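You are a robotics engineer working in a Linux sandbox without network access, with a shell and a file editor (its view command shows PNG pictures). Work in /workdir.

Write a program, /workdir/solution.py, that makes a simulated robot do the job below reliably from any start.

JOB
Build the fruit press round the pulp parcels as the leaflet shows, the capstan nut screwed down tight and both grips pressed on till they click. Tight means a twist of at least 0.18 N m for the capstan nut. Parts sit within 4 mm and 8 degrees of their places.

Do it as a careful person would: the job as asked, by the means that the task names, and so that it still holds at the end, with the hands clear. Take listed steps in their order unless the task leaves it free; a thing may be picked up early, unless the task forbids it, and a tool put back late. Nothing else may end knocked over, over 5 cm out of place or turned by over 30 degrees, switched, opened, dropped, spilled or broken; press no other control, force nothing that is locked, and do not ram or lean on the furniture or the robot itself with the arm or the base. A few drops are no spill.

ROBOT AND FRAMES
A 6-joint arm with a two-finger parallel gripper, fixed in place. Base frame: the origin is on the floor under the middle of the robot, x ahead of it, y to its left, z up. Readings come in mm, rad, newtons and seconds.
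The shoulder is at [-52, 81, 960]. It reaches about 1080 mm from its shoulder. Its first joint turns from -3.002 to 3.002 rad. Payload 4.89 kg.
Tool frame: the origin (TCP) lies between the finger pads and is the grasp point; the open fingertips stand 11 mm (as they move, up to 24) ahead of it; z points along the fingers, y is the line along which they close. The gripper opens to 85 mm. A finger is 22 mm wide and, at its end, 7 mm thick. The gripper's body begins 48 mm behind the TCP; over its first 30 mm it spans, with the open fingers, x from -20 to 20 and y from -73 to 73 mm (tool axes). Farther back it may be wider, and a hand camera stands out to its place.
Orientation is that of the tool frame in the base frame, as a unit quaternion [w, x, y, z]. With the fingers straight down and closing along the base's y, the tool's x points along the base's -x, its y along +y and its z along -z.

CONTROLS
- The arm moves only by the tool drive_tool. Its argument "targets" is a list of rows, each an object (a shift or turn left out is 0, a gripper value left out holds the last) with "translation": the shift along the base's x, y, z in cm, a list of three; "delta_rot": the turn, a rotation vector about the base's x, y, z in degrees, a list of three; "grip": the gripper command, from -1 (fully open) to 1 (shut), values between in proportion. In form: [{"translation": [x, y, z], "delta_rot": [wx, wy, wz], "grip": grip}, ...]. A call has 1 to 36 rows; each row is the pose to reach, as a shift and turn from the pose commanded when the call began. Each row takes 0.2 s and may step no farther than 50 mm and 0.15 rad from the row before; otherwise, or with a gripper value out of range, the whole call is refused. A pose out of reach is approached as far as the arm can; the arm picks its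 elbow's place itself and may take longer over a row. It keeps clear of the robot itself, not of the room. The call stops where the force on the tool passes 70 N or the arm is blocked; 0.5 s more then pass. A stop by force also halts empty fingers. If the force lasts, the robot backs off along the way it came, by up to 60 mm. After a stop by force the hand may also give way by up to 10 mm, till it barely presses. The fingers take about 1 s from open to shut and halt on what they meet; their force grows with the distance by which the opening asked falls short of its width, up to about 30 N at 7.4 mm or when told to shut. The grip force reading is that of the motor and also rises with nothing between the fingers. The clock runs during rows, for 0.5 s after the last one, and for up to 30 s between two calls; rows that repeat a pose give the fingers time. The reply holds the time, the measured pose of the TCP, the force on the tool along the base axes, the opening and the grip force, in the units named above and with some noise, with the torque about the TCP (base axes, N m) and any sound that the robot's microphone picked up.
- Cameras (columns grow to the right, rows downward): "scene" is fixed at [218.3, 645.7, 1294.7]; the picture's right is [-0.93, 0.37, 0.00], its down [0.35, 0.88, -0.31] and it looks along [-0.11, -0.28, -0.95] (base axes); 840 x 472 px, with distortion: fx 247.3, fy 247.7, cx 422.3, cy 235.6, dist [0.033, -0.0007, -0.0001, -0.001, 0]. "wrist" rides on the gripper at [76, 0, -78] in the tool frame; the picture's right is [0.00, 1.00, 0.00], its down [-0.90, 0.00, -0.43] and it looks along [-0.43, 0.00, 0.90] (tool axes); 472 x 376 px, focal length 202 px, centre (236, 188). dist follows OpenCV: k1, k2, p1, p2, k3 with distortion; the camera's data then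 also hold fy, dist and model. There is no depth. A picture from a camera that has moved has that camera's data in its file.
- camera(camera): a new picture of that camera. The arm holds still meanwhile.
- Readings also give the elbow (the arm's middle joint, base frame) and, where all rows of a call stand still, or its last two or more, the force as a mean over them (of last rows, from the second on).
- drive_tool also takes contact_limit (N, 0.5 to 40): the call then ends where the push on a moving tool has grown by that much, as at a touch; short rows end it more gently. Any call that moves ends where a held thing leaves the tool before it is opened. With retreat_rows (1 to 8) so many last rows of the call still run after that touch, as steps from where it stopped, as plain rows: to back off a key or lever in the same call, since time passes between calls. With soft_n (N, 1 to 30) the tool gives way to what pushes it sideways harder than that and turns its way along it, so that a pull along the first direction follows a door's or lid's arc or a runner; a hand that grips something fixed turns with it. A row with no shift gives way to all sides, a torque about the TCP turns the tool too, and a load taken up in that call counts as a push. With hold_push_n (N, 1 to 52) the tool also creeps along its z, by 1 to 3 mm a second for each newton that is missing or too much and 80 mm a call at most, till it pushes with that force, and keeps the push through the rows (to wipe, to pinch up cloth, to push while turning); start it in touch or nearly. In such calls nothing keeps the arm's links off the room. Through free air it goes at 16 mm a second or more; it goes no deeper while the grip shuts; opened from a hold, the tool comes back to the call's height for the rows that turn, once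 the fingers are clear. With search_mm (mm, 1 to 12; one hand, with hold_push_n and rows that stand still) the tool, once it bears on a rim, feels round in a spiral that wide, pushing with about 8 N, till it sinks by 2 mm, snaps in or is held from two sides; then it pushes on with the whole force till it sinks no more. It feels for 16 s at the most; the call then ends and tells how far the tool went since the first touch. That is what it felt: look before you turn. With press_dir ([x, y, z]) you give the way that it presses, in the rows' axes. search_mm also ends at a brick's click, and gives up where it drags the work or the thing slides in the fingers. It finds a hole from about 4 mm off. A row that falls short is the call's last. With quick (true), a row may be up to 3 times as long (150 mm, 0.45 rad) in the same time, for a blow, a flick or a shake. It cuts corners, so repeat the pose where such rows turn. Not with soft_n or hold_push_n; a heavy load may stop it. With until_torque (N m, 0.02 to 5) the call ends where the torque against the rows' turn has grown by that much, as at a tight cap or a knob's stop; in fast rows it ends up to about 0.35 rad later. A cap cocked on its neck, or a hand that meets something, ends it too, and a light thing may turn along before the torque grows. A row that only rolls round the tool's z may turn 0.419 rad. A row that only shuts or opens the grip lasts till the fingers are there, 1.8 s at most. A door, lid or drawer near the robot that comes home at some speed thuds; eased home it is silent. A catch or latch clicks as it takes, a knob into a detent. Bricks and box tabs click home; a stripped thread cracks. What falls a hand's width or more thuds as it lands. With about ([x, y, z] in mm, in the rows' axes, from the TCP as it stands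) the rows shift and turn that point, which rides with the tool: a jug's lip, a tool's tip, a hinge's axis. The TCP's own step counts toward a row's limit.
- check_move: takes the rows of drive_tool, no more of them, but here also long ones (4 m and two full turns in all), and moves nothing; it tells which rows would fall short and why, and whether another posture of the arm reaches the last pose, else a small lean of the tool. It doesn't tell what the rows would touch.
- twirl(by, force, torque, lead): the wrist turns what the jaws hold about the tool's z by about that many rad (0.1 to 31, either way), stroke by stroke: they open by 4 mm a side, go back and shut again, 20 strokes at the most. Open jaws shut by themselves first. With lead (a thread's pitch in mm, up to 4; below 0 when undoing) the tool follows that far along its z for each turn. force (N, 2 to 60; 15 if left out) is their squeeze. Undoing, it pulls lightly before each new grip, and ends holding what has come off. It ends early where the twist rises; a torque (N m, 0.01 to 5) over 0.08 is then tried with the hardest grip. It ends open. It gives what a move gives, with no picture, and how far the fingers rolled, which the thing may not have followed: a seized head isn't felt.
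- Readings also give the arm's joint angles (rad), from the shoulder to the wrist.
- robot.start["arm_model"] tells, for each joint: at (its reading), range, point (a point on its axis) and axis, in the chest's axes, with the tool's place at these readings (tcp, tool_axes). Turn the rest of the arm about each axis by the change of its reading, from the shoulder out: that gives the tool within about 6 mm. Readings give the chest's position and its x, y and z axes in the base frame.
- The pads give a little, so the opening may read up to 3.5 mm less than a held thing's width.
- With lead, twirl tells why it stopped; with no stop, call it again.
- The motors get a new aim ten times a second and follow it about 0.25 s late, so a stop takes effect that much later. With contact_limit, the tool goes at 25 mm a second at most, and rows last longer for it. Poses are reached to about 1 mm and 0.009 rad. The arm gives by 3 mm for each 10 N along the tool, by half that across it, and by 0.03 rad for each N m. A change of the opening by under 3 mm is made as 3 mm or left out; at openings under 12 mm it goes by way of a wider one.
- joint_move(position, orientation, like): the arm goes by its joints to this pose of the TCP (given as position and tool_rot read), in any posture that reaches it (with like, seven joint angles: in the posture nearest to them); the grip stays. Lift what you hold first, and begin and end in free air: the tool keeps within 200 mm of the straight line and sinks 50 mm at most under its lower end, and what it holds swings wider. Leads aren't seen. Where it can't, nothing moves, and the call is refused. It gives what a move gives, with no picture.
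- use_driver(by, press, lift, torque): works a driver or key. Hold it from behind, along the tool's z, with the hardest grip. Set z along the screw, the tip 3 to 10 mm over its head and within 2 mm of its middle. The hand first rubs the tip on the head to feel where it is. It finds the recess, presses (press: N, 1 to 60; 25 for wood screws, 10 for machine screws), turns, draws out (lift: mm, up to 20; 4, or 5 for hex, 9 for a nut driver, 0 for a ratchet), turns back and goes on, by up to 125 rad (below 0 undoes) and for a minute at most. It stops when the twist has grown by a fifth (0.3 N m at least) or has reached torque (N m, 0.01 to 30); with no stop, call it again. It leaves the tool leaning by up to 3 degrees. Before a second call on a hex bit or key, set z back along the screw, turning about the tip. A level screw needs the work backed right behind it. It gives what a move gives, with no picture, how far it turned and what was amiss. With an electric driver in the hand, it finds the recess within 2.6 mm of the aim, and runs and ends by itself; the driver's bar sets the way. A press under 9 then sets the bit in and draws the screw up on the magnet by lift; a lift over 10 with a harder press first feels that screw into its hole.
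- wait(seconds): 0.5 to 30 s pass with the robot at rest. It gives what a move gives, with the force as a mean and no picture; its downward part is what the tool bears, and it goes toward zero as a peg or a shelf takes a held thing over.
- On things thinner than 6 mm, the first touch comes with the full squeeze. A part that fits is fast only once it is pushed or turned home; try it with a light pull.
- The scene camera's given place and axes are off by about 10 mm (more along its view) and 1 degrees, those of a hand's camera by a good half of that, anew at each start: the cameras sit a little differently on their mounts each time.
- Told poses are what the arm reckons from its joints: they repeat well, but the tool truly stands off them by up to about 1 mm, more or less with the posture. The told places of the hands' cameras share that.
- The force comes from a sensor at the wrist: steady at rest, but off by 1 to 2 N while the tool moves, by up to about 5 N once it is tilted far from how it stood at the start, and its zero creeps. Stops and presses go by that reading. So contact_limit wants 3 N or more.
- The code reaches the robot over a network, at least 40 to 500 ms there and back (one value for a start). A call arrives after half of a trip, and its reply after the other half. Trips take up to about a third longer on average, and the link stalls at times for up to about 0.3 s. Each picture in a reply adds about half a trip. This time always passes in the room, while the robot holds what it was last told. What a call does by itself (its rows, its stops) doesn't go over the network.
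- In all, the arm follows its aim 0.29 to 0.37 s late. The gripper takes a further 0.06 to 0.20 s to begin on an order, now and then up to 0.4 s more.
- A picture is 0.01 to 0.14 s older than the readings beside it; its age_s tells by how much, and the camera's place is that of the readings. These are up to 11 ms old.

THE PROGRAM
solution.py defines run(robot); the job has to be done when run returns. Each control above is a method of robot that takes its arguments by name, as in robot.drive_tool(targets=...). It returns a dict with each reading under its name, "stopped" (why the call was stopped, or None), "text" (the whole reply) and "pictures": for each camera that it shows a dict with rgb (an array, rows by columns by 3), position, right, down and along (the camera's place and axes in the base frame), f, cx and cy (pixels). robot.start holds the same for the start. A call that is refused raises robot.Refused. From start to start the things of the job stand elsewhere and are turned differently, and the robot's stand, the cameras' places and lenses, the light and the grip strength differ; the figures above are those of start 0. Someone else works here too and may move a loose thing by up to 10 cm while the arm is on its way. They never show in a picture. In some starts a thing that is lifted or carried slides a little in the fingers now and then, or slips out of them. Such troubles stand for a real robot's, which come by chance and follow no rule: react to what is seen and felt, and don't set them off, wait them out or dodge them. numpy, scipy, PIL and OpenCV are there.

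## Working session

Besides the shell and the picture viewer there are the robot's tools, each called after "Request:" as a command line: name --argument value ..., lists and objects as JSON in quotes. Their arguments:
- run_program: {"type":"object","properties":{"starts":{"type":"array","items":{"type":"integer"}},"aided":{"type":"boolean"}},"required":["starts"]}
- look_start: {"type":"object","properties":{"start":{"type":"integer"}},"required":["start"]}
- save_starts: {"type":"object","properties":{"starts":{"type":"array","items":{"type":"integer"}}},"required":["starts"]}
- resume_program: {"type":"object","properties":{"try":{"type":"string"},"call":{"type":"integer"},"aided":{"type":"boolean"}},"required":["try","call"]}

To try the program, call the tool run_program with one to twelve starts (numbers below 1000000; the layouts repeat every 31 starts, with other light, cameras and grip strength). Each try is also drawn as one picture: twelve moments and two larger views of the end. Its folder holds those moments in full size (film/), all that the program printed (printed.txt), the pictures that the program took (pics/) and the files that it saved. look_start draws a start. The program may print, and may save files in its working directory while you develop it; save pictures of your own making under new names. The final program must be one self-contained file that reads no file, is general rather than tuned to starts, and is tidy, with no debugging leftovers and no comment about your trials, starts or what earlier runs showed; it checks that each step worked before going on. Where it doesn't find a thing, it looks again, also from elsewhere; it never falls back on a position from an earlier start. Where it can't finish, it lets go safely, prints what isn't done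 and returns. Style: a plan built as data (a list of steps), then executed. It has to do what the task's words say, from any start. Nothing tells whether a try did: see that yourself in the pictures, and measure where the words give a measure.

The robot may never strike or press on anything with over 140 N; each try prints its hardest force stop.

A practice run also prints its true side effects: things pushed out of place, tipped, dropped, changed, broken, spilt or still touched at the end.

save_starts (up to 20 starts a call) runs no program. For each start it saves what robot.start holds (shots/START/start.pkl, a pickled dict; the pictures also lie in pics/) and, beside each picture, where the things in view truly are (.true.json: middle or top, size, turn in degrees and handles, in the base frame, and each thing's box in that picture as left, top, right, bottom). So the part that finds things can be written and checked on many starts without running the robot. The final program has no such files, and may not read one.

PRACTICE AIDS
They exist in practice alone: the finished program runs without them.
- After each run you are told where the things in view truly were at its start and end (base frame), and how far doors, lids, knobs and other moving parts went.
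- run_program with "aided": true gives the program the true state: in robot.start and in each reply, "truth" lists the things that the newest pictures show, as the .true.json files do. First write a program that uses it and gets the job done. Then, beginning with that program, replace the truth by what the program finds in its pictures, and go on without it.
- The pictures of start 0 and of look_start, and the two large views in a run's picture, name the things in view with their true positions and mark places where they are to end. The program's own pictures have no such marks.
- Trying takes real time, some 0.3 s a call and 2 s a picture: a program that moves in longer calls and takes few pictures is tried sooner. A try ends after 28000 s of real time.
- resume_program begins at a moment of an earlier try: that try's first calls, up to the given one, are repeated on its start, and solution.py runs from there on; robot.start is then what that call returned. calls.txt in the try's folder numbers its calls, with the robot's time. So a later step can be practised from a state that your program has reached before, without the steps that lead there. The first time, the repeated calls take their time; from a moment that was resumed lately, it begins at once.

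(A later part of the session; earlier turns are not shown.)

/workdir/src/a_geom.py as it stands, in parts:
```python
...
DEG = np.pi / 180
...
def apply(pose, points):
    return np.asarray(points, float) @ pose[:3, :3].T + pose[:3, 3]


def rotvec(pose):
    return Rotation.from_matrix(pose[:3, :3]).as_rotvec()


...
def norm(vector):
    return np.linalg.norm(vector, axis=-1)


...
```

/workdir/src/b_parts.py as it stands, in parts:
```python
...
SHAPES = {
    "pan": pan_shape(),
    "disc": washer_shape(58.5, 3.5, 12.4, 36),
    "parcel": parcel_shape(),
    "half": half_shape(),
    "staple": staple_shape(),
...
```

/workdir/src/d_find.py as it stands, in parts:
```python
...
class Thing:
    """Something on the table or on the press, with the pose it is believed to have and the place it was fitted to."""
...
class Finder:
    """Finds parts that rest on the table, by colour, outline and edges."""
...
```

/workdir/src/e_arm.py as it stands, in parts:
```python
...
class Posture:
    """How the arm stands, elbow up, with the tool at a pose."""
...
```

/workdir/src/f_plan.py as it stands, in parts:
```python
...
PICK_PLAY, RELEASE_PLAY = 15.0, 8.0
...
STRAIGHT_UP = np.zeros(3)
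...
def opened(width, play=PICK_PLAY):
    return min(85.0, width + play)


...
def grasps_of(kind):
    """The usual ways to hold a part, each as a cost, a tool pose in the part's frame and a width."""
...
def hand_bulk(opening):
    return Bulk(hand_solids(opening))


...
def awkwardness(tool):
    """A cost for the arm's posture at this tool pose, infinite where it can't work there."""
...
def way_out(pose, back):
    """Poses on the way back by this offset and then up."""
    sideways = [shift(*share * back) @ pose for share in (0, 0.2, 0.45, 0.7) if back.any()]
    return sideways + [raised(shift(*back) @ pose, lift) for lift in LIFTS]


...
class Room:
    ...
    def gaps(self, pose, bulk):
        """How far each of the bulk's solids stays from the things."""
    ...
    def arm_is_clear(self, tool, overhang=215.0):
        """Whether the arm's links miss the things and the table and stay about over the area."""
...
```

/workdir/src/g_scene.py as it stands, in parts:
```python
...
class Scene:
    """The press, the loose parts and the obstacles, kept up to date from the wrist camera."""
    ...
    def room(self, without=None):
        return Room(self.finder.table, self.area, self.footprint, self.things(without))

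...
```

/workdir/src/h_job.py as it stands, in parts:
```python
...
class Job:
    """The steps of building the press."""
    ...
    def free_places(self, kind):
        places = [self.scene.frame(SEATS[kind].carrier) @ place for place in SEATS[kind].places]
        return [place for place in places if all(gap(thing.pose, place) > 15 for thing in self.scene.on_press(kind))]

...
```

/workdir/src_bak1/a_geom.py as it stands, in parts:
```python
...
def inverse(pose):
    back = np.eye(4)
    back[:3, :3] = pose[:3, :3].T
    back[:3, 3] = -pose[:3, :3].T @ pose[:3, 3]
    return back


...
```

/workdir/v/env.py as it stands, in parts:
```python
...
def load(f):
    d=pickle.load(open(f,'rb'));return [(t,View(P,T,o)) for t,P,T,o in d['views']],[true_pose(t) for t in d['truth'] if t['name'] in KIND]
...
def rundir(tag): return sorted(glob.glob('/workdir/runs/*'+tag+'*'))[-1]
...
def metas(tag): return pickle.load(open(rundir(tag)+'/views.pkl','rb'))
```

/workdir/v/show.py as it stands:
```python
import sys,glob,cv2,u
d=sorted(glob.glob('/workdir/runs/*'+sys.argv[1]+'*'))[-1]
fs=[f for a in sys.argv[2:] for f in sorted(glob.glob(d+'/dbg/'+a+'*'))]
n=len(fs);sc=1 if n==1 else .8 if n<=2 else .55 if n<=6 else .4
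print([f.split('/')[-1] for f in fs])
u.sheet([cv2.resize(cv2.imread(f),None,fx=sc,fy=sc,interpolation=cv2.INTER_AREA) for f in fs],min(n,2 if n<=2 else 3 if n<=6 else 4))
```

```bash
cd /workdir && grep -c "leant" runs/*/log.txt | grep -v ':0'; grep "leant" runs/028_start14/log.txt | cut -c1-60; sed -n 136,165p runs/028_start14/calls.txt | cut -c1-200; cd v; cat > t15.py <<'E'
from env import *
M=metas('028_start14')
for n in (128,133,135,157,162,164,186,191,209,214):
    if n not in M: continue
    m=M[n];T=m['tool'];P=Posture(T)
    print(n,T[:3,3].round(),T[:3,2].round(2),'slack %.0f'%P.slack)
    for i,(a,b,r) in enumerate(P.links):
        best=[]
        for k,L in m['things'].items():
            for kind,pose in L:
                c=apply(pose,SHAPES[kind].skin);s=np.clip((c-a)@(b-a)/((b-a)@(b-a)),0,1);d=norm(c-a-s[:,None]*(b-a));best.append((d.min().round(),kind,s[d.argmin()].round(2)))
        print('   link',i,a.round(),b.round(),sorted(best)[:2])
E
python3 t15.py
```

```text
runs/028_start14/log.txt:9
[140 329s]   drive_tool {'contact_limit': 6.0} z 825.9 F [0.
[141 330s]   drive_tool {} z 850.9 F [0.9, 1.6, -1.3] T [-0.
[160 380s]   drive_tool {} z 791.4 F [1.1, 0.1, 1.6] T [-0.0
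[161 382s]   drive_tool {'contact_limit': 18.0} z 815.0 F [0
[163 386s]   drive_tool {} z 816.8 F [1.4, 1.6, -2.5] T [-0.
[167 398s]   drive_tool {'contact_limit': 6.0} z 791.4 F [0.
[168 399s]   drive_tool {} z 789.5 F [0.5, 2.3, -1.1] T [-0.
[169 402s]   drive_tool {'contact_limit': 6.0} z 825.2 F [1.
[170 404s]   drive_tool {} z 851.1 F [0.4, 1.3, -1.5] T [-0.
136 315.1 s wait
137 318.6 s drive_tool
138 324.6 s drive_tool
139 326.0 s drive_tool
140 328.9 s drive_tool
141 330.5 s drive_tool
142 332.1 s drive_tool
143 333.3 s drive_tool
144 335.9 s drive_tool
145 336.2 s camera
146 338.0 s drive_tool
147 338.3 s camera
148 340.3 s drive_tool
149 340.7 s camera
150 352.3 s drive_tool
151 352.6 s camera
152 355.4 s drive_tool
153 355.8 s camera
154 359.9 s drive_tool
155 360.2 s camera
156 371.6 s drive_tool
157 371.9 s camera
158 373.9 s drive_tool
159 377.1 s drive_tool
160 379.5 s drive_tool
161 381.5 s drive_tool
162 382.0 s camera
163 385.8 s drive_tool
164 386.2 s camera
165 388.1 s wait
128 [938. 555. 848.] [ 0.36  0.52 -0.78] slack 10
   link 0 [ 451.  149. 1034.] [816. 282. 981.] [(np.float64(81.0), 'pan', np.float64(0.91)), (np.float64(130.0), 'parcel', np.float64(1.0))]
   link 1 [823. 263. 981.] [773. 401. 981.] [(np.float64(72.0), 'pan', np.float64(0.0)), (np.float64(126.0), 'parcel', np.float64(0.0))]
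   link 2 [757. 396. 970.] [ 851.  430. 1036.] [(np.float64(156.0), 'half', np.float64(0.0)), (np.float64(192.0), 'half', np.float64(0.0))]
   link 3 [ 453.  143. 1034.] [ 399.  293. 1034.] [(np.float64(298.0), 'half', np.float64(0.37)), (np.float64(300.0), 'board', np.float64(0.0))]
133 [938. 554. 817.] [ 0.35  0.52 -0.78] slack 10
   link 0 [ 454.  149. 1017.] [818. 279. 951.] [(np.float64(69.0), 'pan', np.float64(0.9)), (np.float64(101.0), 'parcel', np.float64(1.0))]
   link 1 [824. 261. 951.] [775. 399. 951.] [(np.float64(62.0), 'pan', np.float64(0.0)), (np.float64(96.0), 'parcel', np.float64(0.0))]
   link 2 [759. 393. 940.] [ 854.  427. 1005.] [(np.float64(129.0), 'half', np.float64(0.0)), (np.float64(170.0), 'pan', np.float64(0.0))]
   link 3 [ 456.  142. 1017.] [ 402.  293. 1017.] [(np.float64(284.0), 'board', np.float64(0.0)), (np.float64(285.0), 'half', np.float64(0.39))]
135 [751. 435. 817.] [ 0.65  0.02 -0.76] slack 225
   link 0 [ 348.  158. 1230.] [581. 280. 939.] [(np.float64(126.0), 'half', np.float64(1.0)), (np.float64(193.0), 'pan', np.float64(1.0))]
   link 1 [591. 262. 939.] [523. 393. 939.] [(np.float64(125.0), 'half', np.float64(0.04)), (np.float64(181.0), 'pan', np.float64(0.0))]
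   link 2 [509. 385. 927.] [ 593.  429. 1001.] [(np.float64(173.0), 'half', np.float64(0.41)), (np.float64(217.0), 'half', np.float64(0.87))]
   link 3 [ 351.  152. 1230.] [ 277.  294. 1230.] [(np.float64(509.0), 'half', np.float64(0.0)), (np.float64(521.0), 'board', np.float64(0.0))]
157 [938. 554. 847.] [ 0.36  0.52 -0.77] slack 11
   link 0 [ 451.  148. 1036.] [816. 279. 979.] [(np.float64(78.0), 'pan', np.float64(0.91)), (np.float64(128.0), 'parcel', np.float64(1.0))]
   link 1 [823. 260. 979.] [773. 399. 979.] [(np.float64(69.0), 'pan', np.float64(0.0)), (np.float64(124.0), 'parcel', np.float64(0.0))]
   link 2 [757. 393. 968.] [ 852.  427. 1035.] [(np.float64(154.0), 'half', np.float64(0.0)), (np.float64(192.0), 'half', np.float64(0.0))]
   link 3 [ 453.  141. 1036.] [ 399.  292. 1036.] [(np.float64(300.0), 'half', np.float64(0.38)), (np.float64(302.0), 'board', np.float64(0.0))]
162 [938. 554. 816.] [ 0.35  0.53 -0.77] slack 10
   link 0 [ 454.  148. 1017.] [818. 278. 948.] [(np.float64(67.0), 'pan', np.float64(0.9)), (np.float64(98.0), 'parcel', np.float64(1.0))]
   link 1 [825. 259. 948.] [775. 397. 948.] [(np.float64(60.0), 'pan', np.float64(0.0)), (np.float64(93.0), 'parcel', np.float64(0.0))]
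   link 2 [759. 392. 938.] [ 854.  425. 1003.] [(np.float64(127.0), 'half', np.float64(0.0)), (np.float64(167.0), 'pan', np.float64(0.0))]
   link 3 [ 457.  141. 1017.] [ 403.  292. 1017.] [(np.float64(284.0), 'board', np.float64(0.0)), (np.float64(284.0), 'half', np.float64(0.39))]
164 [750. 434. 817.] [ 0.66  0.03 -0.75] slack 227
   link 0 [ 349.  157. 1229.] [580. 277. 936.] [(np.float64(124.0), 'half', np.float64(1.0)), (np.float64(190.0), 'pan', np.float64(1.0))]
   link 1 [589. 259. 936.] [522. 390. 936.] [(np.float64(124.0), 'half', np.float64(0.06)), (np.float64(178.0), 'pan', np.float64(0.0))]
   link 2 [508. 383. 924.] [591. 426. 999.] [(np.float64(172.0), 'half', np.float64(0.43)), (np.float64(218.0), 'half', np.float64(0.88))]
   link 3 [ 352.  151. 1229.] [ 278.  293. 1229.] [(np.float64(508.0), 'half', np.float64(0.0)), (np.float64(520.0), 'board', np.float64(0.0))]
186 [937. 558. 847.] [ 0.36  0.51 -0.78] slack 8
   link 0 [ 451.  152. 1029.] [816. 287. 981.] [(np.float64(85.0), 'pan', np.float64(0.9)), (np.float64(132.0), 'parcel', np.float64(1.0))]
   link 1 [823. 268. 981.] [772. 406. 981.] [(np.float64(77.0), 'pan', np.float64(0.0)), (np.float64(127.0), 'parcel', np.float64(0.0))]
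   link 2 [756. 400. 970.] [ 850.  435. 1036.] [(np.float64(157.0), 'half', np.float64(0.0)), (np.float64(189.0), 'half', np.float64(0.0))]
   link 3 [ 453.  146. 1029.] [ 398.  296. 1029.] [(np.float64(295.0), 'half', np.float64(0.33)), (np.float64(296.0), 'board', np.float64(0.0))]
191 [937. 558. 811.] [ 0.36  0.51 -0.78] slack 9
   link 0 [ 453.  153. 1012.] [815. 287. 945.] [(np.float64(76.0), 'pan', np.float64(0.89)), (np.float64(99.0), 'parcel', np.float64(1.0))]
   link 1 [822. 269. 945.] [771. 406. 945.] [(np.float64(69.0), 'pan', np.float64(0.0)), (np.float64(92.0), 'parcel', np.float64(0.0))]
   link 2 [756. 401. 934.] [ 850.  435. 1000.] [(np.float64(124.0), 'half', np.float64(0.0)), (np.float64(162.0), 'half', np.float64(0.0))]
   link 3 [ 456.  147. 1012.] [ 400.  297. 1012.] [(np.float64(280.0), 'board', np.float64(0.0)), (np.float64(281.0), 'half', np.float64(0.33))]
209 [942. 537. 847.] [ 0.38  0.42 -0.83] slack 9
   link 0 [ 449.  152. 1039.] [814. 287. 996.] [(np.float64(93.0), 'pan', np.float64(0.91)), (np.float64(146.0), 'parcel', np.float64(1.0))]
   link 1 [821. 269. 996.] [770. 406. 996.] [(np.float64(84.0), 'pan', np.float64(0.0)), (np.float64(142.0), 'parcel', np.float64(0.0))]
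   link 2 [754. 400. 986.] [ 850.  436. 1048.] [(np.float64(170.0), 'half', np.float64(0.0)), (np.float64(201.0), 'half', np.float64(0.0))]
   link 3 [ 451.  145. 1039.] [ 396.  295. 1039.] [(np.float64(303.0), 'half', np.float64(0.33)), (np.float64(306.0), 'board', np.float64(0.0))]
214 [941. 538. 817.] [ 0.37  0.42 -0.83] slack 9
   link 0 [ 451.  152. 1025.] [815. 287. 966.] [(np.float64(80.0), 'pan', np.float64(0.9)), (np.float64(118.0), 'parcel', np.float64(1.0))]
   link 1 [822. 268. 966.] [771. 406. 966.] [(np.float64(71.0), 'pan', np.float64(0.0)), (np.float64(112.0), 'parcel', np.float64(0.0))]
   link 2 [755. 400. 955.] [ 851.  436. 1017.] [(np.float64(142.0), 'half', np.float64(0.0)), (np.float64(177.0), 'half', np.float64(0.0))]
   link 3 [ 454.  146. 1025.] [ 398.  296. 1025.] [(np.float64(291.0), 'half', np.float64(0.33)), (np.float64(292.0), 'board', np.float64(0.0))]
```

```bash
cd /workdir/v && python3 show.py 028_start14 128_ 133_ 135_ 164_ 214_ 216_
```

```text
['128_recheck.jpg', '133_held.jpg', '135_held.jpg', '164_held.jpg', '214_held.jpg', '216_held.jpg']
```

View /workdir/v/t.png

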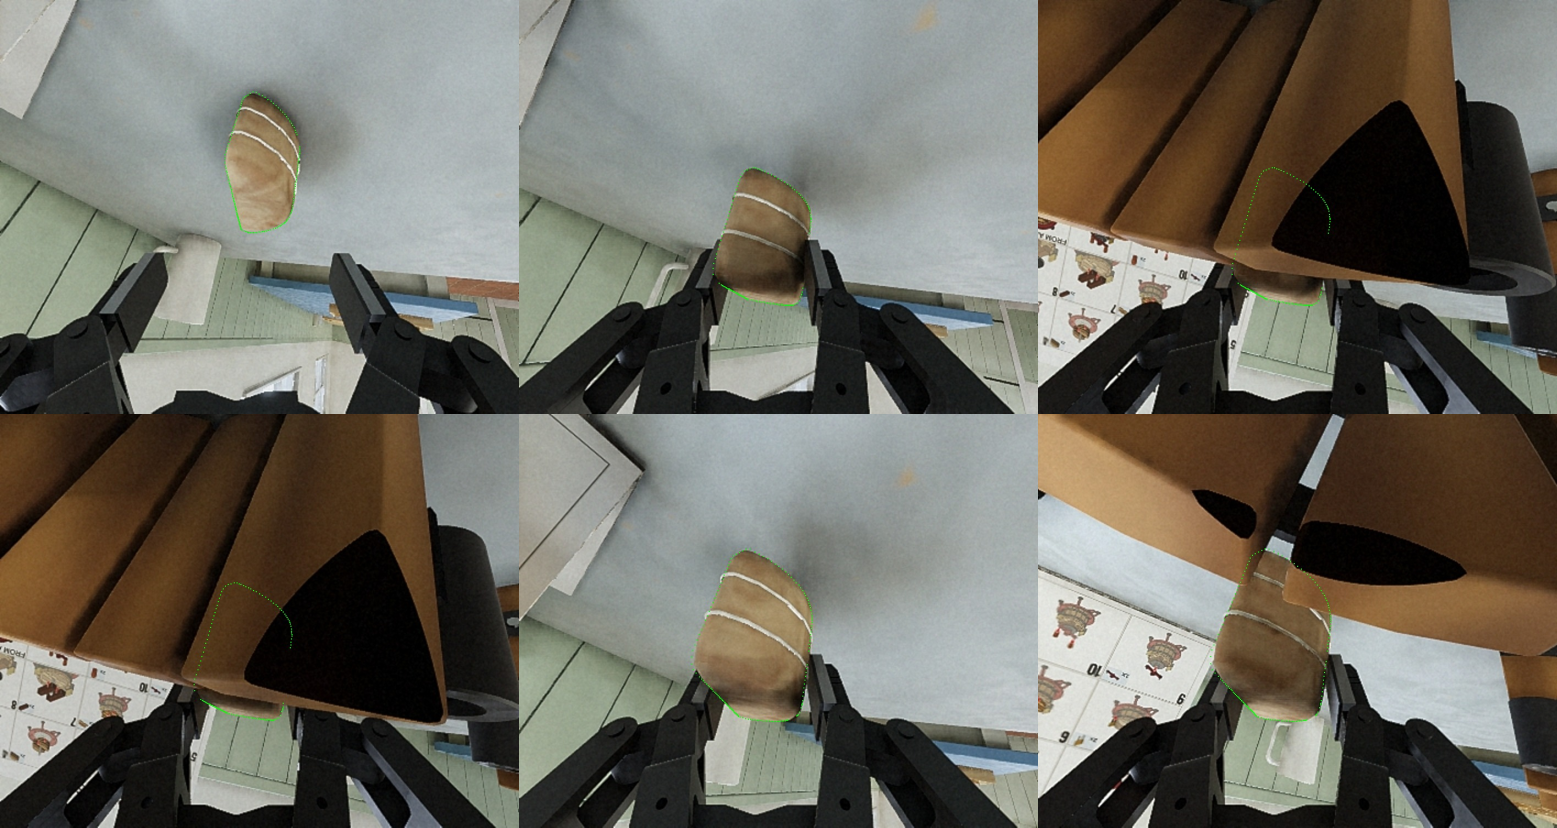

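```bash
cd /workdir && grep -n "self.links" -A2 src_bak3/e_arm.py; grep -n "def arm_is_clear" -A10 src_bak3/f_plan.py; cd v; cat > st.py <<'E'
from env import *
def job_at(tag,n):
    d=pickle.load(open(rundir(tag)+'/state/%02d.pkl'%n,'rb'))
    j=Job.__new__(Job);j.failed=[];s=j.scene=Scene(None);s.area,s.footprint,s.finder=d['area'],d['footprint'],Finder(d['table'],d['tint']);s.finder.top=d['top']
    for k in ('press','loose','obstacles'): setattr(s,k,[Thing(*t) for t in d[k]])
    for t,p in zip(s.press,d['places']): t.place=p
    return j
E
cat > t16.py <<'E'
from st import *
j=job_at('028_start14',9);s=j.scene;b=[t for t in s.loose if t.kind=='board'][0];room=s.room(b)
for t in s.press: print(t.kind,(inverse(s.axis)@t.pose)[:3,3].round(1),(rotvec(inverse(s.axis)@t.pose)/DEG).round(1))
pl=j.free_places('board');print(len(pl))
for c,g,w in grasps_of('board'):
    T=pl[0]@g;a=awkwardness(T);gp=np.min([room.gaps(p,hand_bulk(round(opened(w,RELEASE_PLAY)))) for p in way_out(T,STRAIGHT_UP)],0)
    if gp.min()>-1: print(round(c,1),g[:3,3].round(),T[:3,2].round(2),'awk %.1f roll %.2f'%(a,Posture(T).roll),room.arm_is_clear(T),gp.round(1))
E
python3 t16.py
```

```text
43:        self.links = [(elbow, wrist, 50), (wrist - 20 * side, corner, 45), (corner - 20 * link, centre, 45),
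44-                      (elbow, elbow + 160 * side, 65)]
45-
98:    def arm_is_clear(self, tool):
99-        posture = Posture(tool)
100-        for start, end, radius in posture.links:
101-            share = np.clip((self.coarse - start) @ (end - start) / ((end - start) @ (end - start)), 0, 1)
102-            if (min(norm(self.coarse - start - share[:, None] * (end - start)).min(),
103-                    start[2] - self.table, end[2] - self.table) < radius + 14
104-                    or depth_outside([self.area], start[None, :2])[0] > 215):
105-                return False
106-        return True
107-
108-    def crowding(self, tool, opening, least=2.0):
pan [-0.  0.  0.] [0. 0. 0.]
disc [ 1.3 -0.4 56. ] [ 0.   0.  90.2]
parcel [ 0.3 35.7 59.5] [0. 0. 1.]
parcel [  0.5 -35.4  59.5] [  0.    0.  179.8]
half [  0.3 -40.2  56. ] [  -0.   -0. -180.]
half [ 0.4 41.1 56. ] [0.  0.  0.2]
staple [ 83.2   0.4 107. ] [ 0.   0.  89.3]
staple [-83.2  -0.4 107. ] [ -0.   -0.  -91.1]
board [ -0.3  30.8 117.6] [0.  0.  0.1]
1
1.0 [24.  0. 38.] [-0.  0. -1.] awk 0.2 roll -1.55 True [ 0.6  5.7 27.   3.2 26.9 -0.8 32.7  3.2 54.9 16.8  1.6 31.8 46.7 50.5 61. ]
1.0 [24. -0. 38.] [ 0. -0. -1.] awk 0.2 roll 1.59 True [ 5.7  0.6  3.2 27.  -0.8 26.9  3.2 32.7 16.8 54.9  1.6 31.8 26.8 70.9 80. ]
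1.0 [-24.   0.  38.] [-0.  0. -1.] awk 0.2 roll -1.62 True [ 0.1  6.5 27.1  4.  26.7  0.1 32.7  4.  54.9 16.8  2.3 31.8 26.8 71.3 80.4]
1.0 [-24.  -0.  38.] [ 0. -0. -1.] awk 0.2 roll 1.52 True [ 6.5  0.1  4.  27.1  0.1 26.7  4.  32.7 16.8 54.9  2.3 31.8 47.5 50.1 60.7]
1.5 [28. -0. 40.] [ 0.02 -0.24 -0.97] awk 0.6 roll 1.68 True [ 5.8  0.6  9.7 23.3  5.  23.3 11.1 34.9 27.2 58.8 14.4 41.  36.  75.9 87.9]
1.5 [-28.   0.  40.] [-0.02  0.24 -0.97] awk 0.5 roll -1.71 True [ 0.   6.2 23.4 10.4 23.3  5.7 35.  11.5 58.8 27.6 15.1 41.2 36.2 76.4 88.4]
1.8 [28.  0. 40.] [ 0.02 -0.24 -0.97] awk 0.6 roll -1.46 True [ 0.6  5.8 23.3  9.7 23.3  5.  34.9 11.1 58.8 27.2 14.4 41.  57.7 53.7 64.9]
1.8 [-28.   0.  40.] [-0.02  0.24 -0.97] awk 0.4 roll 1.43 True [ 6.2  0.  10.4 23.4  5.7 23.3 11.5 35.  27.6 58.8 15.1 41.2 58.4 53.5 64.8]
1.6 [19. -0. 41.] [ 0.04 -0.47 -0.88] awk 1.0 roll 1.76 True [ 1.3  3.3  5.9 17.1  2.8 15.   8.6 26.6 31.7 59.9 15.5 47.2 42.2 58.9 70.8]
1.6 [-19.   0.  41.] [-0.04  0.47 -0.88] awk 0.7 roll -1.79 True [ 3.4  1.5 16.8  6.5 15.1  3.6 26.7  9.1 60.6 32.2 16.1 47.6 42.6 59.6 71.5]
2.1 [31. -0. 41.] [ 0.04 -0.47 -0.88] awk 1.0 roll 1.77 True [ 5.   0.7 14.5 18.9 10.8 18.9 17.  31.8 38.2 64.2 24.9 53.7 47.8 68.6 80.2]
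2.1 [-31.   0.  41.] [-0.04  0.47 -0.88] awk 0.7 roll -1.81 True [-0.1  5.5 19.  15.3 19.  11.3 31.9 17.3 64.4 38.8 25.3 54.4 48.2 69.3 80.9]
1.9 [19.  0. 41.] [ 0.04 -0.47 -0.88] awk 0.9 roll -1.39 True [ 3.3  1.3 17.1  5.9 15.   2.8 26.6  8.6 59.9 31.7 15.5 47.2 51.9 60.1 71.1]
1.9 [-19.   0.  41.] [-0.04  0.47 -0.88] awk 0.6 roll 1.35 True [ 1.5  3.4  6.5 16.8  3.6 15.1  9.1 26.7 32.2 60.6 16.1 47.6 52.3 60.1 71.2]
2.4 [31.  0. 41.] [ 0.04 -0.47 -0.88] awk 0.9 roll -1.37 True [ 0.7  5.  18.9 14.5 18.9 10.8 31.8 17.  64.2 38.2 24.9 53.7 57.6 60.6 72. ]
2.4 [-31.   0.  41.] [-0.04  0.47 -0.88] awk 0.6 roll 1.33 True [ 5.5 -0.1 15.3 19.  11.3 19.  17.3 31.9 38.8 64.4 25.3 54.4 58.  60.6 72.1]
2.0 [21. -0. 40.] [ 0.06 -0.61 -0.79] awk 1.2 roll 1.84 True [ 1.7  3.4  9.3 14.1  6.8 11.2 12.7 21.4 38.7 51.3 22.  49.5 49.8 53.7 65.2]
2.0 [-21.   0.  40.] [-0.06  0.61 -0.79] awk 0.8 roll -1.88 True [ 3.1  1.7 14.2 10.  11.6  7.3 21.3 12.9 52.2 38.3 22.5 49.7 50.3 54.4 65.9]
2.5 [33. -0. 40.] [ 0.06 -0.61 -0.79] awk 1.2 roll 1.85 True [ 4.7  0.4 15.4 14.6 11.1 14.5 17.2 27.5 33.7 57.9 21.4 54.7 57.2 64.4 75.7]
2.5 [-33.   0.  40.] [-0.06  0.61 -0.79] awk 0.8 roll -1.90 True [ 0.4  5.4 14.9 15.6 14.7 11.2 27.8 17.4 58.8 33.7 20.7 55.3 57.7 65.2 76.5]
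2.3 [21.  0. 40.] [ 0.06 -0.61 -0.79] awk 1.1 roll -1.31 True [ 3.4  1.7 14.1  9.3 11.2  6.8 21.4 12.7 51.3 38.7 22.  49.5 42.3 63.4 74.8]
2.3 [-21.   0.  40.] [-0.06  0.61 -0.79] awk 0.8 roll 1.26 True [ 1.7  3.1 10.  14.2  7.3 11.6 12.9 21.3 38.3 52.2 22.5 49.7 42.8 63.6 75. ]
2.8 [33.  0. 40.] [ 0.06 -0.61 -0.79] awk 1.1 roll -1.29 True [ 0.4  4.7 14.6 15.4 14.5 11.1 27.5 17.2 57.9 33.7 21.4 54.7 49.7 66.  77.8]
2.8 [-33.   0.  40.] [-0.06  0.61 -0.79] awk 0.8 roll 1.24 True [ 5.4  0.4 15.6 14.9 11.2 14.7 17.4 27.8 33.7 58.8 20.7 55.3 50.2 66.2 78. ]
1.8 [-10.   0.  39.] [-0.07  0.72 -0.69] awk 1.0 roll -1.94 True [ 5.7 -0.9 12.   4.4  8.9  2.8 15.8  7.8 44.7 36.6 19.2 40.  48.3 39.9 51.2]
1.8 [10. -0. 39.] [ 0.07 -0.72 -0.69] awk 1.3 roll 1.89 True [-1.   6.   3.8 11.3  2.6  8.1  7.2 14.9 36.5 44.  18.6 40.  47.7 39.  50.4]
2.3 [22. -0. 39.] [ 0.07 -0.72 -0.69] awk 1.4 roll 1.91 True [ 1.7  3.3 11.9 11.   9.5  8.1 13.2 17.4 31.9 47.1 23.9 40.1 56.3 50.4 61.6]
2.3 [-22.   0.  39.] [-0.07  0.72 -0.69] awk 1.0 roll -1.97 True [ 3.   1.9 11.  12.5  8.4 10.1 17.6 13.9 47.7 31.6 23.4 41.  56.9 51.2 62.4]
2.8 [34. -0. 39.] [ 0.07 -0.72 -0.69] awk 1.4 roll 1.93 True [ 4.5  0.  13.3 11.3  8.7 10.4 14.8 24.2 28.5 52.6 15.8 48.7 61.6 61.8 72.9]
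2.8 [-34.   0.  39.] [-0.07  0.72 -0.69] awk 1.0 roll -1.99 True [ 0.6  5.4 11.6 13.1 10.6  8.8 24.1 15.  53.6 28.4 15.1 49.5 61.1 62.6 73.7]
2.1 [10.  0. 39.] [ 0.07 -0.72 -0.69] awk 1.3 roll -1.25 True [ 6.  -1.  11.3  3.8  8.1  2.6 14.9  7.2 44.  36.5 18.6 40.  26.4 62.7 74. ]
2.1 [-10.   0.  39.] [-0.07  0.72 -0.69] awk 0.9 roll 1.20 True [-0.9  5.7  4.4 12.   2.8  8.9  7.8 15.8 36.6 44.7 19.2 40.  27.1 63.  74.3]
2.6 [22.  0. 39.] [ 0.07 -0.72 -0.69] awk 1.3 roll -1.23 True [ 3.3  1.7 11.  11.9  8.1  9.5 17.4 13.2 47.1 31.9 23.9 40.1 35.1 66.9 78.5]
2.6 [-22.   0.  39.] [-0.07  0.72 -0.69] awk 0.9 roll 1.18 True [ 1.9  3.  12.5 11.  10.1  8.4 13.9 17.6 31.6 47.7 23.4 41.  35.7 67.2 78.9]
3.1 [34.  0. 39.] [ 0.07 -0.72 -0.69] awk 1.3 roll -1.21 True [ 0.   4.5 11.3 13.3 10.4  8.7 24.2 14.8 52.6 28.5 15.8 48.7 43.7 71.1 83.1]
3.1 [-34.   0.  39.] [-0.07  0.72 -0.69] awk 0.9 roll 1.16 True [ 5.4  0.6 13.1 11.6  8.8 10.6 15.  24.1 28.4 53.6 15.1 49.5 44.3 71.3 83.4]
2.7 [20. -0. 37.] [ 0.08 -0.82 -0.57] awk 1.5 roll 2.02 True [ 1.5  3.1 10.9  8.1 11.1  4.7 10.9 12.9 24.1 43.7 16.2 31.3 61.7 45.1 56.6]
2.7 [-20.   0.  37.] [-0.08  0.82 -0.57] awk 1.1 roll -2.08 True [ 3.   1.6  8.5 11.2  4.9 11.6 12.7 11.4 44.4 23.9 15.8 32.3 61.7 45.2 56.7]
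3.2 [32. -0. 37.] [ 0.08 -0.82 -0.57] awk 1.6 roll 2.04 True [ 4.   0.3 11.2  7.7  5.9  5.  11.8 19.5 21.4 47.5  9.5 41.1 55.3 56.9 68.4]
3.2 [-32.   0.  37.] [-0.08  0.82 -0.57] awk 1.1 roll -2.11 True [ 0.1  3.9  7.8 11.   5.6  5.4 19.4 11.5 48.2 21.3  8.9 42.  54.9 57.  68.4]
3.0 [20.  0. 37.] [ 0.08 -0.82 -0.57] awk 1.4 roll -1.12 True [ 3.1  1.5  8.1 10.9  4.7 11.1 12.9 10.9 43.7 24.1 16.2 31.3 26.3 70.6 82.5]
3.0 [-20.   0.  37.] [-0.08  0.82 -0.57] awk 0.9 roll 1.06 True [ 1.6  3.  11.2  8.5 11.6  4.9 11.4 12.7 23.9 44.4 15.8 32.3 27.  71.  82.9]
3.5 [32.  0. 37.] [ 0.08 -0.82 -0.57] awk 1.5 roll -1.10 True [ 0.3  4.   7.7 11.2  5.   5.9 19.5 11.8 47.5 21.4  9.5 41.1 36.1 76.5 88.7]
3.5 [-32.   0.  37.] [-0.08  0.82 -0.57] awk 0.9 roll 1.04 True [ 3.9  0.1 11.   7.8  5.4  5.6 11.5 19.4 21.3 48.2  8.9 42.  36.9 76.9 89.1]
```

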